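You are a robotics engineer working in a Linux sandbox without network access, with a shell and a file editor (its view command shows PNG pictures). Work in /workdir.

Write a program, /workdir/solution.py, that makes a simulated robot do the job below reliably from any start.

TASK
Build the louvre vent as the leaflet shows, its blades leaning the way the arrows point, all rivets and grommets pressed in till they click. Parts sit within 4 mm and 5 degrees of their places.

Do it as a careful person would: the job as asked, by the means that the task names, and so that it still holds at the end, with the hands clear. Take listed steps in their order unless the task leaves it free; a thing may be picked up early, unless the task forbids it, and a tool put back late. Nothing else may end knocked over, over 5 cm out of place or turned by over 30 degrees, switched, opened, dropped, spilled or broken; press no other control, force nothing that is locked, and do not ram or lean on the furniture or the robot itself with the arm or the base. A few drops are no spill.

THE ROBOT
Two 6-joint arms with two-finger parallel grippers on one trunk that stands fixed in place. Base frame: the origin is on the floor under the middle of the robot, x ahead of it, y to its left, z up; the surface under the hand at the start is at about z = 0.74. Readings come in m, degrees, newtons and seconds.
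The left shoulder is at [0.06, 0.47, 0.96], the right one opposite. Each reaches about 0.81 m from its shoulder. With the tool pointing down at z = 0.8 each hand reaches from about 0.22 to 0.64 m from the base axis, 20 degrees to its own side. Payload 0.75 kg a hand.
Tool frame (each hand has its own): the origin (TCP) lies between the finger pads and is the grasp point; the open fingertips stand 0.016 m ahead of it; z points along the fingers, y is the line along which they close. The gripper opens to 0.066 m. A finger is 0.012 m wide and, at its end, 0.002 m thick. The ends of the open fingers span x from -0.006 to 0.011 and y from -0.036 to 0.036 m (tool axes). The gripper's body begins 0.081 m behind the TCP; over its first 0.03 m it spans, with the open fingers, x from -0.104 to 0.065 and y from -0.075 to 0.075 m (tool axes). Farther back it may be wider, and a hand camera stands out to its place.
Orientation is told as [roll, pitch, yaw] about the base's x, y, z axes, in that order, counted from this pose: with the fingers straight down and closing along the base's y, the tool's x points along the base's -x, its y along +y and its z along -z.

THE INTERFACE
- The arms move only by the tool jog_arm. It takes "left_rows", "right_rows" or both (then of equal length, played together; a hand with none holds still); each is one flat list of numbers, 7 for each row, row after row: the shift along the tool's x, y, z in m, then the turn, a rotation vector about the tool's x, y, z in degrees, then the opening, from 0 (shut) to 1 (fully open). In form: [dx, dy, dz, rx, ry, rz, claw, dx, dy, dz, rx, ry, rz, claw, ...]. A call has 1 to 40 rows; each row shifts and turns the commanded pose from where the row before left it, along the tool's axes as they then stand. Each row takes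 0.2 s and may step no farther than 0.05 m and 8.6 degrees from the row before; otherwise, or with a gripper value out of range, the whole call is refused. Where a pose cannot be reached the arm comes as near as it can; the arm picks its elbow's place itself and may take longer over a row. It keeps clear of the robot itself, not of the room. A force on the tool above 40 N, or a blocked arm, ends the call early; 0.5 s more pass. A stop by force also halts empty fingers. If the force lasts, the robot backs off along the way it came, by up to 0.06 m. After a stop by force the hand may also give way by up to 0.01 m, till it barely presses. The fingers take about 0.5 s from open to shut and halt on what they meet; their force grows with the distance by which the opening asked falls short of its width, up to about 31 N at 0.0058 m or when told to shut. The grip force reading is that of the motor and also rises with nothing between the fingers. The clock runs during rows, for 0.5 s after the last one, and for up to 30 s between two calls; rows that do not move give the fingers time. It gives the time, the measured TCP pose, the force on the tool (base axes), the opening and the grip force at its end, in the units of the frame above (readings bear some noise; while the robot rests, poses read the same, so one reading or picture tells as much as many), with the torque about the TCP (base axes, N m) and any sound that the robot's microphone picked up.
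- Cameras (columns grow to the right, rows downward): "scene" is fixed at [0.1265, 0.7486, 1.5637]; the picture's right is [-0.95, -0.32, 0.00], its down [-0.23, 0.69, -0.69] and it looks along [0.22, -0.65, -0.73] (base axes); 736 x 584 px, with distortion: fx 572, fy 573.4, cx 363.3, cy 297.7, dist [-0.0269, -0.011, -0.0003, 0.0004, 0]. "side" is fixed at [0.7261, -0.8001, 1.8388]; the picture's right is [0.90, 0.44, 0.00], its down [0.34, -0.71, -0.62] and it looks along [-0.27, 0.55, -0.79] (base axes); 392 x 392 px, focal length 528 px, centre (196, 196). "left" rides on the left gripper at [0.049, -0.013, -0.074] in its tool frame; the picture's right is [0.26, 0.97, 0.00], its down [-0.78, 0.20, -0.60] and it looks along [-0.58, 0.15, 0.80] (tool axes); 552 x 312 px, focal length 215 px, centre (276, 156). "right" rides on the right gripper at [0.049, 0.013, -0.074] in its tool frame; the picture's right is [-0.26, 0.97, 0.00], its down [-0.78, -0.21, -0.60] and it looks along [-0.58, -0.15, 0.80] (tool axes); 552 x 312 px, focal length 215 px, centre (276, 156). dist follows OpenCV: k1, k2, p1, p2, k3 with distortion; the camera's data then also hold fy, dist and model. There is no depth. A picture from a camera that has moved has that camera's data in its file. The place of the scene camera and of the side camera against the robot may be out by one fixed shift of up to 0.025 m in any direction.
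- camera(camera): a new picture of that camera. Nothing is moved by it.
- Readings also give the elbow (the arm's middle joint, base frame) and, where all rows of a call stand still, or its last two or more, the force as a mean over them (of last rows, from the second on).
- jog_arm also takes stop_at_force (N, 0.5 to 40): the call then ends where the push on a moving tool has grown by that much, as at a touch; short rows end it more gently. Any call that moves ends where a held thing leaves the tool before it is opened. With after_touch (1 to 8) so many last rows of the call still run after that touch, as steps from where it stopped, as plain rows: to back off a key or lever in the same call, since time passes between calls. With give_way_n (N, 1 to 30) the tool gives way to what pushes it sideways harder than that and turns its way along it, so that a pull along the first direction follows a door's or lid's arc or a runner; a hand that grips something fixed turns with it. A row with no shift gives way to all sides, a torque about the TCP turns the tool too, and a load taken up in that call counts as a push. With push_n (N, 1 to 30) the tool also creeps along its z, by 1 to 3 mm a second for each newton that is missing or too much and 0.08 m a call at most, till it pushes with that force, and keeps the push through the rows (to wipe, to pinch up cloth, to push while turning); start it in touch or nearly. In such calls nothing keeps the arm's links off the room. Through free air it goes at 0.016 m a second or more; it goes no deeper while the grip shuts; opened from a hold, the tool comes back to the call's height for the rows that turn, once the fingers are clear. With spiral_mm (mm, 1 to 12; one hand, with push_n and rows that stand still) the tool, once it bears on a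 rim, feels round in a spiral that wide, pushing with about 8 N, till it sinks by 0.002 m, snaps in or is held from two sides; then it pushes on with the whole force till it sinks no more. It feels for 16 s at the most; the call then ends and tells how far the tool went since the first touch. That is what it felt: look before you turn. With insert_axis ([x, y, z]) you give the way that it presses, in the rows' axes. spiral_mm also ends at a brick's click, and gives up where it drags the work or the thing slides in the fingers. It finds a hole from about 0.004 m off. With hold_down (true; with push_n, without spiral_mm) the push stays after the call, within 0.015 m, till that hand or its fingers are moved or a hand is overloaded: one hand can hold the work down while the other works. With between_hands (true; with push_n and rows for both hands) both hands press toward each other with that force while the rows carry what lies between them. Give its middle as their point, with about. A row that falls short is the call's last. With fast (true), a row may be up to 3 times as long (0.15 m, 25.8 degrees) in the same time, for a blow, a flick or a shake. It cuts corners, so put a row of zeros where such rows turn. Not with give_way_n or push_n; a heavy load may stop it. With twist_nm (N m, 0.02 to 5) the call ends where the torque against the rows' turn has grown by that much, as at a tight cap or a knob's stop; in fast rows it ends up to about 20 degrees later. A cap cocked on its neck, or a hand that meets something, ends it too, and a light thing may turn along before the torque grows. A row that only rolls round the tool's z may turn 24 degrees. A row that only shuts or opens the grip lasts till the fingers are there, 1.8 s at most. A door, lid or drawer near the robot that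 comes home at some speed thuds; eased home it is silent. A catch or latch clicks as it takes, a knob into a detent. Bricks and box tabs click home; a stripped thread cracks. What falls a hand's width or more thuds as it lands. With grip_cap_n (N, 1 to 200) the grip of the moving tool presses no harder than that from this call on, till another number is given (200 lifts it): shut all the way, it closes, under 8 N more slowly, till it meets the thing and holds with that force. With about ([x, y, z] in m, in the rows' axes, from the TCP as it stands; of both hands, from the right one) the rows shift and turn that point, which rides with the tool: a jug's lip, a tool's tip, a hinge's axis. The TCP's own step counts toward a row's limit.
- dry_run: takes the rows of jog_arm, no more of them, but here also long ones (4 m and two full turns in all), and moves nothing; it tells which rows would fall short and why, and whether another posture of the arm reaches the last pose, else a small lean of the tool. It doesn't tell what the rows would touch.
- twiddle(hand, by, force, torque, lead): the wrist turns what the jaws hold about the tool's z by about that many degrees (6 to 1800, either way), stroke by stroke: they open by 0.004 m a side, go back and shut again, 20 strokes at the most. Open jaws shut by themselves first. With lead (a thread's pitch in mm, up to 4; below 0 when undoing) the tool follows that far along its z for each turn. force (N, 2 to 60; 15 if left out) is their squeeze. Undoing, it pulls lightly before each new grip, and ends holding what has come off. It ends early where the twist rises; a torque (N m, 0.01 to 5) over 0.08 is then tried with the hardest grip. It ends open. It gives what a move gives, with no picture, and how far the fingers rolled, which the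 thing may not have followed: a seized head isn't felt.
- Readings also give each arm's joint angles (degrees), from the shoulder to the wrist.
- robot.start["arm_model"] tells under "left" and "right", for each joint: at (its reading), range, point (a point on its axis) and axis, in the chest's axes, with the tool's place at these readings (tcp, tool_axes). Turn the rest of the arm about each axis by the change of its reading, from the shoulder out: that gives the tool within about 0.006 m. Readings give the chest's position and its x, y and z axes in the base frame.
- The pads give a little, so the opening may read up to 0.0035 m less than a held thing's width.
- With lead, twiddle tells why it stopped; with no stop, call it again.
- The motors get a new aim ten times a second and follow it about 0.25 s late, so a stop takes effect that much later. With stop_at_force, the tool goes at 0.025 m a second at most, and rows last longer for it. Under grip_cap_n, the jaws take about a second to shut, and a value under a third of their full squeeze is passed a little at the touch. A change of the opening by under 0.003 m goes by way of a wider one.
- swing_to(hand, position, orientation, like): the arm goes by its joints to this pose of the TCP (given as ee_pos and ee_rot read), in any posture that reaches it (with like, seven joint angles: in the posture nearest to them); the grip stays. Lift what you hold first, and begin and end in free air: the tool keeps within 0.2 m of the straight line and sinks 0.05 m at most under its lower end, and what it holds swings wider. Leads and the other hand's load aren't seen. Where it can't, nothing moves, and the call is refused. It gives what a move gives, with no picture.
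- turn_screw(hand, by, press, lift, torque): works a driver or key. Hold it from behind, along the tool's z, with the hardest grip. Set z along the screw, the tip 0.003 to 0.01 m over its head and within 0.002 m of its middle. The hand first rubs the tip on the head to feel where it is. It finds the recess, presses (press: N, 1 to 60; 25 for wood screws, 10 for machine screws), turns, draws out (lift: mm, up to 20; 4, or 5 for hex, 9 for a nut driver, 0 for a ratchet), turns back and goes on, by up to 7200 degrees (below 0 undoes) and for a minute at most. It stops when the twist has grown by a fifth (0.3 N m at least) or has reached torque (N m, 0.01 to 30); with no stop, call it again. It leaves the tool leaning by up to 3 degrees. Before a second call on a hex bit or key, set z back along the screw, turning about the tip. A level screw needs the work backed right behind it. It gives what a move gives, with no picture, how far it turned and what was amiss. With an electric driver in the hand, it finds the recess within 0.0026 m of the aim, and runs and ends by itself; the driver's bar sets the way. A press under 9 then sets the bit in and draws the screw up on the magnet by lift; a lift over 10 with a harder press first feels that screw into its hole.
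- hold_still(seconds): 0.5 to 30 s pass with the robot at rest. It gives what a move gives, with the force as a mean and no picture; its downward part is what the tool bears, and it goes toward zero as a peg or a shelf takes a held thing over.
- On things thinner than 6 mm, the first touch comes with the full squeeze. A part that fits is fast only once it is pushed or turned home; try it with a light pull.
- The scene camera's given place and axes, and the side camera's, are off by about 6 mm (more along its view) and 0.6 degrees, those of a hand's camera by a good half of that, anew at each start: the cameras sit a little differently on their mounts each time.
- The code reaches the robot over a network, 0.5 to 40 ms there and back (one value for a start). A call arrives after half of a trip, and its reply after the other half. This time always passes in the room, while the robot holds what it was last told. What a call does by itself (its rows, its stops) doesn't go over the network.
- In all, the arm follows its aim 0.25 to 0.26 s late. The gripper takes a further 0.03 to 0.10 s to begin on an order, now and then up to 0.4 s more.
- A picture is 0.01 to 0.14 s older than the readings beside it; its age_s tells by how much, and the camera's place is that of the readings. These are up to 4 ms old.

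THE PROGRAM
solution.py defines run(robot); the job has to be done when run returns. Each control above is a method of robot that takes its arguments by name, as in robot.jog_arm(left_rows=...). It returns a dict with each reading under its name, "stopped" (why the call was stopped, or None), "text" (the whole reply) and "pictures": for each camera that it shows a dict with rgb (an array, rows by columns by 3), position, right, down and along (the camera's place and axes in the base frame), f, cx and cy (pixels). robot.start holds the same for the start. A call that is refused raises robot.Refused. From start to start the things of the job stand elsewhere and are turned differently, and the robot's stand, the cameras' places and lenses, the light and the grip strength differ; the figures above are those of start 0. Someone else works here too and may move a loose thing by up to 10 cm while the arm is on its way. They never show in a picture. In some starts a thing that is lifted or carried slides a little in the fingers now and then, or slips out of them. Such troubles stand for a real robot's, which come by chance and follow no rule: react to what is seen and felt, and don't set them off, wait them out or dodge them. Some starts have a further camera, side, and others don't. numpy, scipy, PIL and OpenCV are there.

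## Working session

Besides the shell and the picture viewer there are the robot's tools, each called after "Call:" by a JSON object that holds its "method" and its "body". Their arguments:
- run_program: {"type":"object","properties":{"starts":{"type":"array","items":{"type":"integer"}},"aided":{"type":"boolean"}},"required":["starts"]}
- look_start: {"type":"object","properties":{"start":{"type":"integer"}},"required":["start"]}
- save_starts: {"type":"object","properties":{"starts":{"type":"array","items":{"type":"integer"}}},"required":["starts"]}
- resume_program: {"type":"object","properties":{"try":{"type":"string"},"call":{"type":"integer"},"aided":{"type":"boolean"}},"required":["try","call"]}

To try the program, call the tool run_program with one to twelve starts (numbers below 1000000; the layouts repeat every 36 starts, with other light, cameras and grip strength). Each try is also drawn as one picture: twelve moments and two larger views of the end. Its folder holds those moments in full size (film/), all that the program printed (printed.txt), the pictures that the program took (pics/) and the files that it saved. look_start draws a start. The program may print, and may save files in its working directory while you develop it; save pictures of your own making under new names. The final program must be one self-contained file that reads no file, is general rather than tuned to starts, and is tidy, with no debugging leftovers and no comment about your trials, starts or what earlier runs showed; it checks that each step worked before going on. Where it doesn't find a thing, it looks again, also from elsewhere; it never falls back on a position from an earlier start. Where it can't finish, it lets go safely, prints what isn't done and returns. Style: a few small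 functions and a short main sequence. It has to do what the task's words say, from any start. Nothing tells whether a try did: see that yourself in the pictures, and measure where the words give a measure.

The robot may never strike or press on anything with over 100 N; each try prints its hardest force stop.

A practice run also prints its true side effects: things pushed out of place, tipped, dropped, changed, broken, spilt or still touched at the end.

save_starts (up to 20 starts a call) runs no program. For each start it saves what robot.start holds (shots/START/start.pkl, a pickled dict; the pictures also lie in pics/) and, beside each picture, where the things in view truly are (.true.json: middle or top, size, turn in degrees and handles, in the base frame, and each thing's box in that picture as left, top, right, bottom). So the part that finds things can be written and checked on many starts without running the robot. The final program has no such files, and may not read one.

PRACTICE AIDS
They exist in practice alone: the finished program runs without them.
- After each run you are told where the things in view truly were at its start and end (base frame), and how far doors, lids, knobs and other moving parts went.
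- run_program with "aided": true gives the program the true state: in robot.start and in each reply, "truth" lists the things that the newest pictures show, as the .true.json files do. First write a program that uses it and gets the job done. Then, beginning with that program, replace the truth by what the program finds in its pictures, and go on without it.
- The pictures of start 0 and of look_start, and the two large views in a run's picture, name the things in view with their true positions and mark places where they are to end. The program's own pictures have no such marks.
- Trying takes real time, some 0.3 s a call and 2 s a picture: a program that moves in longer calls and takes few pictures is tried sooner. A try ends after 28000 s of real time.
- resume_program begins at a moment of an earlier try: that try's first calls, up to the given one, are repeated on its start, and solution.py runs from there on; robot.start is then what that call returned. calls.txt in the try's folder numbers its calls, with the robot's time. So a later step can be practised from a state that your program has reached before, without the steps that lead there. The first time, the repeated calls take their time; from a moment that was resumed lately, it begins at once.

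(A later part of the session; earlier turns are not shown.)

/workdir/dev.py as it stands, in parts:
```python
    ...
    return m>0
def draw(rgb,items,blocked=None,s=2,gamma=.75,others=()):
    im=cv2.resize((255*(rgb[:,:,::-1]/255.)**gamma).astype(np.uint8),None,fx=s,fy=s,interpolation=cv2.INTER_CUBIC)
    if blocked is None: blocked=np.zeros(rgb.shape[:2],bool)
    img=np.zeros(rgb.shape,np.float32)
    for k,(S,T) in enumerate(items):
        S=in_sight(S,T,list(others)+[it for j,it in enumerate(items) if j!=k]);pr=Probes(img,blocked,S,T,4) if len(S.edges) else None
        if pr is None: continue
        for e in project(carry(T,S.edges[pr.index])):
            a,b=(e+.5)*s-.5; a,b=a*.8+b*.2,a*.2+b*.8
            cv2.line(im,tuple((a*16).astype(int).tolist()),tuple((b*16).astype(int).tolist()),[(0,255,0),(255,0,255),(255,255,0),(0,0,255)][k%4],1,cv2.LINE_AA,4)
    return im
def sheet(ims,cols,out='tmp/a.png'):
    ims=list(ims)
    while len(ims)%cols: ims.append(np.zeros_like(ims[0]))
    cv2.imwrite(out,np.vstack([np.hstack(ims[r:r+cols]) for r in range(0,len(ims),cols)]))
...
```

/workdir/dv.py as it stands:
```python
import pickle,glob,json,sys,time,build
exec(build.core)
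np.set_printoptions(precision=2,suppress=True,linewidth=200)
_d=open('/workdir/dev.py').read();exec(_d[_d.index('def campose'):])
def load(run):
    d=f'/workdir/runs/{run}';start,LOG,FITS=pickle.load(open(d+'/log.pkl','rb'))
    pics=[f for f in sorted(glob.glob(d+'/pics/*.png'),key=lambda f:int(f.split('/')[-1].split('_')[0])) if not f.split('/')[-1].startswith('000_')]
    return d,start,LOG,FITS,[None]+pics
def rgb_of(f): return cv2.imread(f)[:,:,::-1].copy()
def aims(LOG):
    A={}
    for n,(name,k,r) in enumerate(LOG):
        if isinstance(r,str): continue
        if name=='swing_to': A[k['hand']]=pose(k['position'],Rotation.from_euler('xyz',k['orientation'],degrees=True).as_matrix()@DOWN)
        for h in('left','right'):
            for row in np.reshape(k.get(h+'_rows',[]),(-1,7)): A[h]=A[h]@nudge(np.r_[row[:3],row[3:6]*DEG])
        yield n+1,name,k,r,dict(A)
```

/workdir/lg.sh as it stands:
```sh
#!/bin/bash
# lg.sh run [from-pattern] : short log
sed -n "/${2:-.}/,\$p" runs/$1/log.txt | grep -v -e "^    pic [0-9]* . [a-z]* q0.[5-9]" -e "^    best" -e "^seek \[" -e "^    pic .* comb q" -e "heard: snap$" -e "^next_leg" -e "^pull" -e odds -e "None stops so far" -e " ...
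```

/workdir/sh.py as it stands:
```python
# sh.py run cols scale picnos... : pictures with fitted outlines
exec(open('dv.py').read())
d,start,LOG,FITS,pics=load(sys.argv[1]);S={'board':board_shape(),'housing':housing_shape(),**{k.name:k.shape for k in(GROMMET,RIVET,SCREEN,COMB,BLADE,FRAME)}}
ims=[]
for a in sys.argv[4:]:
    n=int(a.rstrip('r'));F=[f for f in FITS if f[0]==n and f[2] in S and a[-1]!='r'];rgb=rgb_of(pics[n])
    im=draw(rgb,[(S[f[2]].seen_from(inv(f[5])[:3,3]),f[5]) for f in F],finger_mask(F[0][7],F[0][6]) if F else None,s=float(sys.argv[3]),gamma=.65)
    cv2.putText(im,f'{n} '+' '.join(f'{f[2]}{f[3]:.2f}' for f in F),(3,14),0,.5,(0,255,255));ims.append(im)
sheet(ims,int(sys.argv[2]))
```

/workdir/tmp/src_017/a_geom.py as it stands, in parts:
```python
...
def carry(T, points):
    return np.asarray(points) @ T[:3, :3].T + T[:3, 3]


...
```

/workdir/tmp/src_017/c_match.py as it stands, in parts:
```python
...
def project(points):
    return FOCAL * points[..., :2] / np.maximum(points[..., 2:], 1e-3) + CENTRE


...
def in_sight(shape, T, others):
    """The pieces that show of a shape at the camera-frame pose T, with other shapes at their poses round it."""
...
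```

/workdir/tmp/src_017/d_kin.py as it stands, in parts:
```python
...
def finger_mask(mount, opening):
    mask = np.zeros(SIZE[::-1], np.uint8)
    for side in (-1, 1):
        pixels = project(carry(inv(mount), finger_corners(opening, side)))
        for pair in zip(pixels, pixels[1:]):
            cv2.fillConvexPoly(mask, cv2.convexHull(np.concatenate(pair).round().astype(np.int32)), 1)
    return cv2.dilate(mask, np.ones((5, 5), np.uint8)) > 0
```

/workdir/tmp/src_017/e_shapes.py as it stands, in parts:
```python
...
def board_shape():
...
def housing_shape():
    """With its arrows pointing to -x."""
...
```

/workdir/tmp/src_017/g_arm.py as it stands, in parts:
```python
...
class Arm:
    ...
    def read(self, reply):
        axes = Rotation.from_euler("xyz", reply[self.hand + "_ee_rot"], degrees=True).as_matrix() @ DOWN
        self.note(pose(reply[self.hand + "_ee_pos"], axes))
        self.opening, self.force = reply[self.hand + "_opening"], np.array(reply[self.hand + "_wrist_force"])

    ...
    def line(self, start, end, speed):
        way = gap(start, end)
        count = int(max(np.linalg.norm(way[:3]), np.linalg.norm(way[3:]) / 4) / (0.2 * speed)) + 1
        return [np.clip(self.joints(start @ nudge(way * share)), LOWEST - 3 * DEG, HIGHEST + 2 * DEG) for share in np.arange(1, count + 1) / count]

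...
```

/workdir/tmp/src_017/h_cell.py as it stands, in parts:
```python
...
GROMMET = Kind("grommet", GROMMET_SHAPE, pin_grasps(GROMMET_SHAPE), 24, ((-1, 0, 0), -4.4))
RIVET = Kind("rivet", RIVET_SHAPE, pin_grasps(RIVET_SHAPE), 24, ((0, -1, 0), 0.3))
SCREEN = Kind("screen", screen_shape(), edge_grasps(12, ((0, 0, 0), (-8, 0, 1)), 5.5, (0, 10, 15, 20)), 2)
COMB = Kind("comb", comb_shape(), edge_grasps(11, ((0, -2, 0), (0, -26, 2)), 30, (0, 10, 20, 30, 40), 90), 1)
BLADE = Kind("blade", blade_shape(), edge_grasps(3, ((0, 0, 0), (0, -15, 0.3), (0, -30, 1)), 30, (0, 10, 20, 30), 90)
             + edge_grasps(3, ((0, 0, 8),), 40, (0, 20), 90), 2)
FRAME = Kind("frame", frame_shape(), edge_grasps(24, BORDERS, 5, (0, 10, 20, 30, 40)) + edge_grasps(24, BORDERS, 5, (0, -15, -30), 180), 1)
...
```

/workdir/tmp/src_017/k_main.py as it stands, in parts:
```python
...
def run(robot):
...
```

```bash
cd /workdir && ./lg.sh 017_start37 "DROP" | cut -c1-230 | sed -n '1,40p'; echo; ./lg.sh 017_start7 "DROP" | cut -c1-200 | sed -n '1,75p'
```

```text
DROP [289 t549] grommet [-39.7 190.1 62.4]
TROUBLE [292 t554] bring test drop
PRINT test drop; that was attempt 1
recover [292 t554] 
 strays pic 79 [[-60, -72, 8], [-6, 116, 8], [-56, 142, 8], [6, -190, 8], [56, 144, 8], [40, 142, 8], [-58, 182, 8], [-208, 302, 8], [78, 182, 8]] TRUE [[-203, 358, 15, 0
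identify [298 t568] [-60 -72 8]
 strays pic 80 [[60, -68, 8], [-84, -200, 8], [-110, -198, 8], [86, 192, 8], [-94, -110, 8], [-6, 94, 73]] TRUE [[-203, 358, 15, 0], [-37, 193, 8, 0], [-53, -120, 13, 0]]
identify [300 t573] False
identify [300 t573] [-6.2 116 8]
 strays pic 81 [[20, -72, 8], [-6, 116, 8], [56, 144, 8], [0, -72, 8], [-58, 144, 8], [42, 144, 8], [-54, 122, 8], [-38, 144, 8], [-60, 182, 8]] TRUE [[-203, 358, 15, 0],
identify [304 t584] False
identify [304 t584] [-56.6 142 8]
 strays pic 83 [[58, 144, 8], [-58, 142, 8], [-6, 116, 8], [-20, -72, 8], [-56, 182, 8], [86, 184, 8]] TRUE [[-204, 358, 15, 0], [-38, 193, 8, 0], [-53, -120, 13, 0]]
identify [306 t589] False
identify [306 t589] [5.6 -190 8]
 strays pic 84 [[58, -276, 8], [38, -276, 8], [-58, -202, 8], [-6, -118, 8]] TRUE [[-204, 357, 15, 0], [-38, 193, 8, 0], [-54, -120, 13, 0]]
identify [309 t604] False
identify [309 t604] [54.9 143.7 8.1]
 strays pic 85 [[40, 142, 8], [56, 144, 8], [2, 142, 8], [56, 122, 8], [86, 182, 8], [-2, 180, 8], [42, 182, 8]] TRUE [[-204, 357, 15, 0], [-38, 193, 8, 0], [-54, -120, 1
identify [314 t623] False
identify [314 t623] [39 141.7 8.1]
 strays pic 87 [[42, 142, 8], [56, 144, 8], [86, 182, 8], [56, 122, 8], [0, 182, 8]] TRUE [[-204, 358, 15, 0], [-38, 193, 8, 0], [-53, -120, 13, 0]]
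identify [318 t634] False
 strays pic 89 [[-82, -198, 8], [-178, -42, 8], [-116, -198, 8], [-8, 116, 8], [-196, 70, 8], [60, -68, 8], [-144, -44, 8], [-58, 144, 8]] TRUE [[-204, 358, 15, 0], [-38,
identify [320 t641] [-82 -198 8]
 strays pic 90 [[-146, -230, 8], [-78, -232, 8], [-114, -232, 8], [-112, -202, 8], [-246, -104, 8], [-150, -202, 8], [-74, -200, 8], [-182, -204, 8], [36, -278, 8]] TRUE 
identify [325 t661] False
identify [325 t661] [-178.3 -42.1 8]
 strays pic 92 [[-182, -42, 8], [-222, -44, 8], [58, -70, 8], [-74, -204, 8], [-232, -206, 8], [40, -276, 8], [-36, 186, 8], [-96, -110, 8]] TRUE [[-204, 358, 15, 0], [-3
identify [330 t680] False
identify [330 t680] [-116.5 -198.1 8]
 strays pic 94 [[-178, -232, 8], [-144, -230, 8], [-182, -202, 8], [-110, -232, 8], [-106, -202, 8], [-74, -234, 8], [-144, -202, 8], [-72, -202, 8], [-76, -278, 8]] TRUE
identify [335 t700] False
identify [335 t700] [-196.4 69.9 8]
 strays pic 96 [[-222, -46, 8], [-220, 68, 8], [-166, 70, 8], [54, -70, 8], [-4, 116, 8], [-48, 320, 8], [-80, -2, 73]] TRUE [[-204, 358, 15, 0], [-38, 193, 8, 0], [-54, 
identify [340 t719] False
identify [340 t719] [59.5 -68.2 8]
 strays pic 98 [[44, -272, 8], [62, -68, 8], [8, -186, 8]] TRUE [[-204, 358, 15, 0], [-38, 193, 8, 0], [-54, -121, 13, 0]]
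identify [344 t731] False
identify [344 t731] [-144.4 -44.2 8.1]

DROP [245 t456] grommet [48.2 128 26.8]
TROUBLE [248 t460] bring test drop
PRINT test drop; that was attempt 1
recover [248 t460] 
 strays pic 66 [[-144, -44, 8], [-178, -42, 8], [-146, -202, 8], [-116, -202, 8], [54, 124, 8], [-38, 144, 8], [-54, 146, 8], [-32, 192, 8], [248, -302, 73]] TRUE [[-203,
identify [254 t471] [-144 -44 8]
 strays pic 67 [[62, -64, 8], [-198, -40, 8], [-4, -118, 8]] TRUE [[-203, 357, 14, 0], [49, 130, 16, 0], [-53, -120, 10, 0]]
identify [257 t483] False
identify [257 t483] [-177.9 -41.7 8.1]
 strays pic 68 [[62, -50, 8], [-192, -42, 8], [-98, 108, 8]] TRUE [[-203, 357, 14, 0], [49, 130, 16, 0], [-53, -120, 10, 0]]
identify [261 t492] False
identify [261 t492] [-146.2 -201.6 8]
 strays pic 70 [[-136, -232, 8], [-172, -230, 8], [-140, -262, 8], [-210, -202, 8], [34, -276, 8], [-174, -204, 8], [-102, -288, 8], [80, 42, 73]] TRUE [[-203, 357, 14, 0
identify [263 t497] False
identify [263 t497] [-116 -201.8 8]
 strays pic 71 [[-106, -232, 8], [-138, -230, 8], [-108, -270, 8], [-178, -202, 8], [-246, -154, 8], [50, -274, 8], [34, -276, 8], [-138, -204, 8], [94, 48, 73]] TRUE [[-
identify [267 t508] False
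identify [267 t508] [54 124.2 7.9]
 strays pic 73 [[52, -74, 8], [56, 128, 8]] TRUE [[-203, 357, 14, 0], [49, 130, 16, 0], [-53, -120, 10, 0]]
identify [272 t528] True
seek [272 t528] [[43.0, 131.0, 26.0, -0.4, 169]]
next_move [272 t528] grommet left cost 26.5 lean 16>30 from [43.2 130.5 25.5] to [10 290 8.8] final False
take_hold [279 t545] True grommet opening 17.1 err [0.3 0.1 0.5 0.2 -0.1 -0.2]
cramped [282 t553] False [-0.2 -0.3 0.2 0.1 1.5 -0.3]
 lined [284 t555] [-0.3 0.7 -0.2 -0.4 0.4 -0.1]
 at 0 lag 4.1 [-0.2 0.5 4 -0.6 0.3 0.2] F [-2 3 17]
 at 0 lag 4.0 [0.4 -0.3 3.8 -0.9 0.3 0.3] F [-2 2 15]
cramped [288 t558] False [0.1 -0.6 -0.3 0 1.6 -0.4]
 lined [293 t564] [-0.3 0 0.2 -0.2 0 0] aside [-0.4 0.4]
 at 1 lag 3.6 [1 -0.9 3.5 -0.2 -0.3 -0.1] F [-3 2 8]
 at 1 lag 3.3 [1.2 -0.8 3.1 -0.8 0 0.5] F [1 1 14]
cramped [297 t567] False [0.2 -0.6 -0.8 0 2.2 -0.3]
 lined [300 t569] [-0.5 -0.3 -0.4 -0.1 0.1 0] aside [0.1 -0.8]
 at 1 lag 3.4 [1.6 0 3.3 -0.3 -0.5 0] F [-10 4 9]
 at 1 lag 3.2 [1.9 -0.5 3.1 -0.1 -0.6 0.2] F [3 1 10]
cramped [304 t572] False [0.6 -0.6 -1.2 0.1 1.8 -0.3]
 lined [309 t578] [0.5 0.5 -0.8 -0.1 -0.1 0] aside [0.6 0.8]
 at 1 lag 2.7 [1.4 -0.4 2.6 -0.1 -0.6 0] F [-6 2 6]
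 sitlag 1.1
sits [314 t583] True grommet [0.9 -0.5 -1.4 0.2 0.3 0]
next_move [314 t583] grommet left cost 8.1 lean 40>50 from [10.4 291.3 7.9] to [55 122 10] final True
 pic 86 l grommet q0.41/0.43 [0 0 0 0 0 0]
take_hold [316 t588] False grommet opening 27.8 err [21.6 0.2 -48.8 0 0.1 -0.2]
TROUBLE [316 t588] pick the grommet is not where it was
PRINT the grommet is not where it was; that was attempt 2
recover [316 t588] 
 strays pic 89 [[20, -72, 8], [60, -72, 8], [10, 292, 8], [-54, 144, 8], [-32, 190, 8], [-38, 144, 8]] TRUE [[-203, 357, 14, 0], [9, 287, 6, 49], [-53, -121, 10, 0]]
identify [324 t606] [20 -72 8]
 strays pic 90 [[4, 282, 8], [-6, -118, 8]] TRUE [[-203, 357, 14, 0], [9, 287, 6, 49], [-53, -121, 10, 0]]
identify [327 t620] False
identify [327 t620] [59.8 -72.1 8]
 strays pic 91 [] TRUE [[-203, 357, 14, 0], [9, 287, 6, 49], [-53, -121, 10, 0]]
identify [329 t623] False
identify [329 t623] [10 291.7 7.9]
 strays pic 92 [[248, 312, 8], [10, 292, 8], [248, 474, 8], [-6, 190, 8], [244, 396, 8]] TRUE [[-203, 357, 14, 0], [9, 287, 6, 49], [-53, -121, 10, 0]]
identify [334 t642] False
identify [334 t642] [-54.2 143.9 7.9]
 strays pic 94 [[-46, -72, 8], [58, 146, 8], [-4, 118, 8], [-38, 144, 8], [2, 284, 8]] TRUE [[-202, 357, 14, 0], [9, 287, 6, 49], [-53, -121, 10, 0]]
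identify [336 t647] False
identify [336 t647] [-32.1 189.8 7.9]
 strays pic 95 [[248, 308, 8], [58, 146, 8], [-54, 122, 8], [-68, 154, 8]] TRUE [[-203, 357, 14, 0], [9, 287, 6, 49], [-53, -121, 10, 0]]
identify [338 t651] False
identify [338 t651] [-38.3 143.8 7.9]
 strays pic 96 [[-40, -72, 8], [58, 144, 8], [-38, 144, 8], [4, 284, 8]] TRUE [[-203, 357, 14, 0], [9, 287, 6, 49], [-53, -121, 10, 0]]
identify [340 t653] False
 strays pic 97 [[8, 290, 8], [0, 192, 8], [44, 196, 8], [-48, 332, 8]] TRUE [[-203, 357, 14, 0], [9, 287, 6, 49], [-53, -121, 10, 0]]
identify [342 t660] [0 192 8]
 strays pic 98 [[-46, 144, 8], [248, 306, 8], [-34, 190, 8], [60, 146, 8], [104, 204, 8], [80, 154, 8], [2, 286, 8]] TRUE [[-203, 357, 14, 0], [9, 287, 6, 49], [-53, -121
identify [344 t665] False
identify [344 t665] [44 196 8]
 strays pic 99 [[10, 282, 8], [104, 204, 8]] TRUE [[-203, 357, 14, 0], [9, 287, 6, 49], [-53, -121, 10, 0]]
identify [346 t668] False
identify [346 t668] [-47.9 332 8]
 strays pic 100 [[248, 388, 8], [244, 312, 8], [192, 396, 8], [202, 356, 8], [246, 470, 8], [-30, 190, 8]] TRUE [[-203, 357, 14, 0], [9, 287, 6, 49], [-53, -121, 10, 0]]
identify [348 t672] False
```

```bash
cd /workdir && ./lg.sh 017_start106 "next_leg\|slide_board" | cut -c1-220 | grep -v -e strays -e "^identify"| sed -n '1,5p'; grep -n -B8 -A3 "TROUBLE" runs/017_start106/log.txt | cut -c1-260 | head -70
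```

```text
take_hold [148 t326] True board opening 13.7 err [0.2 -0.7 -0.2 0 0.1 -0.1]
take_hold [166 t350] True board opening 13.9 err [0.9 -0.6 0.2 0.1 0.1 0]
slide_board [176 t362] [-3.7 -0.9 0 0 0 -0.3] board [466.7 -131.7 754] -0.4
 !194 t427.3 stopped in row 32 (right hand): the arm was blocked; the commanded pose is now the measured one stops so far: 1 | stopped in row 32 (right hand): the arm was
TROUBLE [194 t427] identify the right arm was stopped
302-  strays pic 54 [[244, 338, 8]] TRUE [[-148, 354, 11, 0], [-145, 189, 11, 0], [-147, 300, 11, 0]]
303-identify [call 187 t398] [244. 338.   8.]
304-  strays pic 55 [[244, 298, 8]] TRUE [[-148, 354, 11, 0], [-145, 189, 11, 0], [-147, 300, 11, 0]]
305-identify -> [call 189 t403] False
306-    pic 56 r all q0.72 [-1.2 -0.  -1.5  0.1 -0.   0.2]
307-  strays pic 56 [[204, -2, 8], [244, 292, 8]] TRUE [[-148, 354, 11, 0], [-145, 189, 11, 0], [-147, 300, 11, 0]]
308-identify [call 193 t420] [204.  -2.   8.]
309-  ! call 194 t427.3 stopped in row 32 (right hand): the arm was blocked; the commanded pose is now the measured one stops so far: 1 | stopped in row 32 (right hand): the arm was blocked; the commanded pose is now the measured one
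310:TROUBLE [call 194 t427] identify the right arm was stopped
311-PRINT the right arm was stopped; that was attempt 1
312-recover [call 194 t427] 
313-  ! call 195 t428.4 None stops so far: 1
314-  ! call 196 t429.2 None right hand out of reach, approached as far as the arm can: row 1 (row 1: joint 2, 3 at its end (1 is at the shoulder); short by 0.011 m and 1.0 degrees) | stops so far: 1
315:TROUBLE [call 196 t429] recover the right arm was stopped
316-PRINT the right arm was stopped; that was attempt 2
317-recover [call 196 t429] 
318-  ! call 197 t430.3 None stops so far: 1
--
341-    pic 62 l all q0.72 [-1.5 -1.5  0.2 -0.   0.2 -0.1]
342-  strays pic 62 [[244, 338, 8], [244, 474, 8]] TRUE [[-150, 353, 11, 0], [-147, 188, 11, 0], [-149, 299, 11, 0]]
343-identify [call 213 t479] [244. 338.   8.]
344-  ! call 214 t484.0 None stops so far: 1
345-  strays pic 63 [[244, 466, 8]] TRUE [[-150, 353, 11, 0], [-147, 188, 11, 0], [-149, 299, 11, 0]]
346-identify -> [call 215 t484] False
347-identify [call 215 t484] [244. 474.   8.]
348-  ! call 216 t489.7 stopped in row 22 (left hand): the arm was blocked; the commanded pose is now the measured one stops so far: 2 | stopped in row 22 (left hand): the arm was blocked; the commanded pose is now the measured one
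349:TROUBLE [call 216 t490] identify the left arm was stopped
350-PRINT the left arm was stopped; that was attempt 3
351-recover [call 216 t490] 
352-  ! call 217 t492.1 None stops so far: 2
353-  ! call 218 t493.2 None stops so far: 2
354-  ! call 219 t494.1 None left hand out of reach, approached as far as the arm can: row 1 (row 1: joint 2, 3 at its end (1 is at the shoulder); short by 0.025 m and 4.0 degrees) | stops so far: 2
355:TROUBLE [call 219 t494] recover the left arm was stopped
356-PRINT the left arm was stopped; that was attempt 4
357-recover [call 219 t494] 
358-  ! call 220 t495.2 None left hand out of reach, approached as far as the arm can: row 1 (row 1: joint 2, 3 at its end (1 is at the shoulder); short by 0.02 m and 4.0 degrees) | stops so far: 2
359:TROUBLE [call 220 t495] recover the left arm was stopped
360-PRINT the left arm was stopped; that was attempt 5
361-PRINT Not done, because the left arm was stopped: bring kit near, fit grommets, fit screen, fit combs, fit blades, fit frame, fit rivets
362-next_leg -> [call 220 t495] right rail [-181.3   54.7   21. ] leg [33.9 -1.7  0. ] left [48.9 -2.2  0.1 -0.  -0.  -0.5]
363-  ! call 221 t497.7 None stops so far: 2
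364-  ! call 222 t498.7 None stops so far: 2
365-  ! call 223 t507.8 stopped in row 40 (left hand): the arm was blocked; the commanded pose is now the measured one stops so far: 3 | stopped in row 40 (left hand): the arm was blocked; the commanded pose is now the measured one
366:TROUBLE [call 223 t508] take_hold the left arm was stopped
367-PRINT the left arm was stopped; that was attempt 1
368-recover [call 223 t508] 
369-  ! call 224 t508.8 None left hand out of reach, approached as far as the arm can: row 1 (row 1: joint 3, 5 at its end (1 is at the shoulder); short by 0.01 m and 1.0 degrees) | stops so far: 3
370:TROUBLE [call 224 t509] recover the left arm was stopped
371-PRINT the left arm was stopped; that was attempt 2
372-recover [call 224 t509] 
373-  ! call 225 t509.9 None left hand out of reach, approached as far as the arm can: row 1 (row 1: joint 5 at its end (1 is at the shoulder); short by 0.004 m and 0.0 degrees) | stops so far: 3
374:TROUBLE [call 225 t510] recover the left arm was stopped
375-PRINT the left arm was stopped; that was attempt 3
376-recover [call 225 t510] 
377-  ! call 226 t511.6 None stops so far: 3
```

```bash
cd /workdir && for s in 41 28; do echo == $s; ./lg.sh 017_start$s | grep -v -e strays -e "^identify" | grep -B14 -A12 "rivet does not sit" | cut -c1-180 | head -44; done
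```

```text
== 41
cramped [118 t215] False [0 0.1 0.4 -0.3 -0.2 0.1]
 pic 37 l board WIDE q0.51/0.62 [4.4 -2.4 7.3 1 0.2 0]
 lined [124 t222] [-0.4 -0.2 -0.3 0.1 0.1 0.2]
 at 7 lag 0.2 [-0.1 -0.2 -1.8 0.1 0.1 0.3] F [-2 0 2]
 at 3 lag 0.3 [-0.3 -0.1 -0.3 0.2 0.1 0.2] F [0 0 2]
 at 0 lag 0.4 [0.5 0.2 -0.2 0.1 0.1 0.2] F [0 -1 3]
 pic 38 l all WIDE q0.43/0.64 [-1.9 1.1 -4.8 -0.4 -0.5 0.1]
 pic 38 l rivet q0.24 [0 0 0 0 0 0]
 pic 39 l rivet q0.24 [0 0 0 0 0 0]
sits [133 t233] 0 rivet [0 0 0 0 0 0]
thumb [133 t233] 
 pic 40 l rivet q0.19 [0 0 0 0 0 0]
 pic 41 l rivet q0.45 [0 0 0 0 0 0]
sits [142 t247] 0 rivet [0 0 0 0 0 0]
TROUBLE [142 t247] put the rivet does not sit in its place
PRINT the rivet does not sit in its place; that was attempt 1
recover [142 t247] 
 pic 43 l rivet q0.42/0.32 [0 0 0 0 0 0]
seek [171 t313] [[-150.0, 353.0, -256.0, 1.0, 0]]
TROUBLE [171 t313] bring the rivet was not found
PRINT the rivet was not found; that was attempt 2
recover [171 t313] 
seek [180 t346] [[-168.0, 361.0, 19.0, -0.0, -30]]
next_move [180 t346] rivet left cost 26.3 lean 0>1 from [-168 361.1 19.2] to [-180 125 7.3] final False
take_hold [187 t369] True rivet opening 21.2 err [0.1 -0.6 1.1 0.1 0.1 0.3]
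cramped [190 t377] False [0.6 0.1 0.9 0.8 -0.2 0.6]
 lined [194 t382] [0 -0.3 -0.9 -0.1 -0.1 -0.2]
 at 0 lag 0.5 [0.4 -0.5 -0.3 -0.1 -0.2 0.2] F [-3 4 1]
== 28
take_hold [111 t209] True rivet opening 13.7 err [-0.7 0.1 -0.2 0 0.1 0.2]
cramped [114 t214] False [-0.3 -0.1 -0.1 -0.3 -0.3 0.2]
 pic 37 l board WIDE q0.52/0.67 [-0.1 -4.7 4.1 1.4 0.5 0.2]
 lined [118 t218] [-0.1 0.7 -1.1 0 0.1 -0.3]
 at 7 lag 0.7 [0.7 -0.6 -0.4 0 0.1 -0.1] F [2 0 2]
 at 3 lag 0.5 [-0.4 -0.6 -1.5 0.1 0.2 -0.2] F [0 -1 3]
 at 0 lag 0.5 [0.1 -0.6 -0.6 0 0.1 -0.4] F [0 -1 6]
 pic 38 l rivet q0.27 [0 0 0 0 0 0]
 pic 39 l rivet q0.30 [0 0 0 0 0 0]
sits [127 t229] 0 rivet [0 0 0 0 0 0]
thumb [127 t229] 
 pic 40 l rivet q0.26 [0 0 0 0 0 0]
 pic 41 l rivet q0.36 [0 0 0 0 0 0]
sits [136 t243] 0 rivet [0 0 0 0 0 0]
TROUBLE [136 t243] put the rivet does not sit in its place
PRINT the rivet does not sit in its place; that was attempt 1
recover [136 t243] 
 pic 43 l rivet q0.39/0.51 [0 0 0 0 0 0]
seek [165 t304] [[-149.0, 354.0, -254.0, 1.0, 0]]
TROUBLE [165 t304] bring the rivet was not found
PRINT the rivet was not found; that was attempt 2
recover [165 t304] 
seek [174 t333] [[-149.0, 368.0, 20.0, -0.0, -90]]
next_move [174 t333] rivet left cost 4.9 lean 50>40 from [-149.5 368.4 20.1] to [-150 354.9 14] final True
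take_hold [181 t346] True rivet opening 13.6 err [-0.6 0.3 0.2 0 0.1 -0.1]
cramped [184 t355] False [-1.9 0.1 -0.5 -0.3 -0.5 0]
 pic 62 l board WIDE q0.44/0.63 [0.3 -3.6 -0.7 0 0.2 0]
 lined [188 t360] [0.6 0.5 -0.5 0.1 0.1 0.1]
```

```bash
cd /workdir && export OMP_NUM_THREADS=1 OPENBLAS_NUM_THREADS=1; python3 - <<'E'
import re
s=open('dev.py').read()
a=s.index('def draw(');b=s.index('def sheet')
s=s[:a]+'''def draw(rgb,items,blocked=None,s=2,gamma=.75,others=()):
    im=cv2.resize((255*(rgb[:,:,::-1]/255.)**gamma).astype(np.uint8),None,fx=s,fy=s,interpolation=cv2.INTER_CUBIC)
    for k,(S,T) in enumerate(items):
        E=in_sight(S,T,list(others)+[it for j,it in enumerate(items) if it[0] is not S])
        E=E[carry(T,E)[...,2].min(1)>.015]
        for e in project(carry(T,E)):
            m=e.mean(0).astype(int)
            if blocked is not None and (not(0<=m[0]<552 and 0<=m[1]<312) or blocked[m[1],m[0]]): continue
            a,b=(e+.5)*s-.5; a,b=a*.8+b*.2,a*.2+b*.8
            cv2.line(im,tuple((a*16).astype(int).tolist()),tuple((b*16).astype(int).tolist()),[(0,255,0),(255,0,255),(255,255,0),(0,0,255)][k%4],1,cv2.LINE_AA,4)
    return im
'''+s[b:]
open('dev.py','w').write(s)
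open('sh.py','w').write('''# sh.py cols scale run:pic[r|p] ... : pictures with fitted outlines (r raw, p prior)
exec(open('dv.py').read())
S={'all':board_shape(),'board':board_shape(),'housing':housing_shape(),**{k.name:k.shape for k in(GROMMET,RIVET,SCREEN,COMB,BLADE,FRAME)}}
ims=[];R={}
for a in sys.argv[3:]:
    if ':' in a: run,a=a.split(':')
    if run not in R: R[run]=load(run)
    d,start,LOG,FITS,pics=R[run]
    n=int(a.rstrip('rp'));F=[f for f in FITS if f[0]==n and f[2] in S and a[-1]!='r'];rgb=rgb_of(pics[n])
    if a[-1]!='p' and any(f[2]=='board' for f in F): F=[f for f in F if f[2]!='all']
    if a[-1]=='p' and any(f[2]=='all' for f in F): F=[f for f in F if f[2]!='board']
    im=draw(rgb,[(S[f[2]],f[4 if a[-1]=='p' else 5]) for f in F],finger_mask(F[0][7],F[0][6]) if F else None,s=float(sys.argv[2]),gamma=.65)
    cv2.putText(im,f'{run[-3:]} {a} '+' '.join(f'{f[2]}{f[3]:.2f}' for f in F),(3,14),0,.5,(0,255,255));ims.append(im)
sheet(ims,int(sys.argv[1]))
''')
E
grep -h "pic 3[67] " runs/017_start41/log.txt runs/017_start28/log.txt; python3 sh.py 2 1.6 017_start41:37p 37 017_start28:37p 37
```

```text
    pic 36 l all q0.64 [0.4 0.7 0.4 0.  0.  0.1]
    pic 36 l board q0.58/0.59 [-0.  0.  0.  0.  0.  0.]
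    pic 36 l rivet q0.61/0.61 [ 0.4  0.1  0.1 -0.1  0.1 -0. ]
    pic 37 l all q0.63 [-0.1  0.1 -0.9  0.1 -0.  -0. ]
    pic 37 l board WIDE q0.51/0.62 [ 4.4 -2.4  7.3  1.   0.2  0. ]
    pic 37 l rivet q0.64 [ 0.   0.1 -0.2  0.4  0.8 -0. ]
    pic 36 l all q0.65 [ 0.1  0.2 -0.5  0.1  0.   0.1]
    pic 36 l board q0.67 [ 0.2  0.1 -0.3  0.1  0.   0.1]
    pic 36 l rivet q0.62/0.61 [ 0.3  0.2  0.1 -0.3  0.3 -0. ]
    pic 37 l all q0.49/0.49 [ 0.3 -0.1  0.5 -0.  -0.   0. ]
    pic 37 l board WIDE q0.52/0.67 [-0.1 -4.7  4.1  1.4  0.5  0.2]
    pic 37 l rivet q0.66 [-0.   0.  -0.2 -0.2  0.5 -0. ]
```

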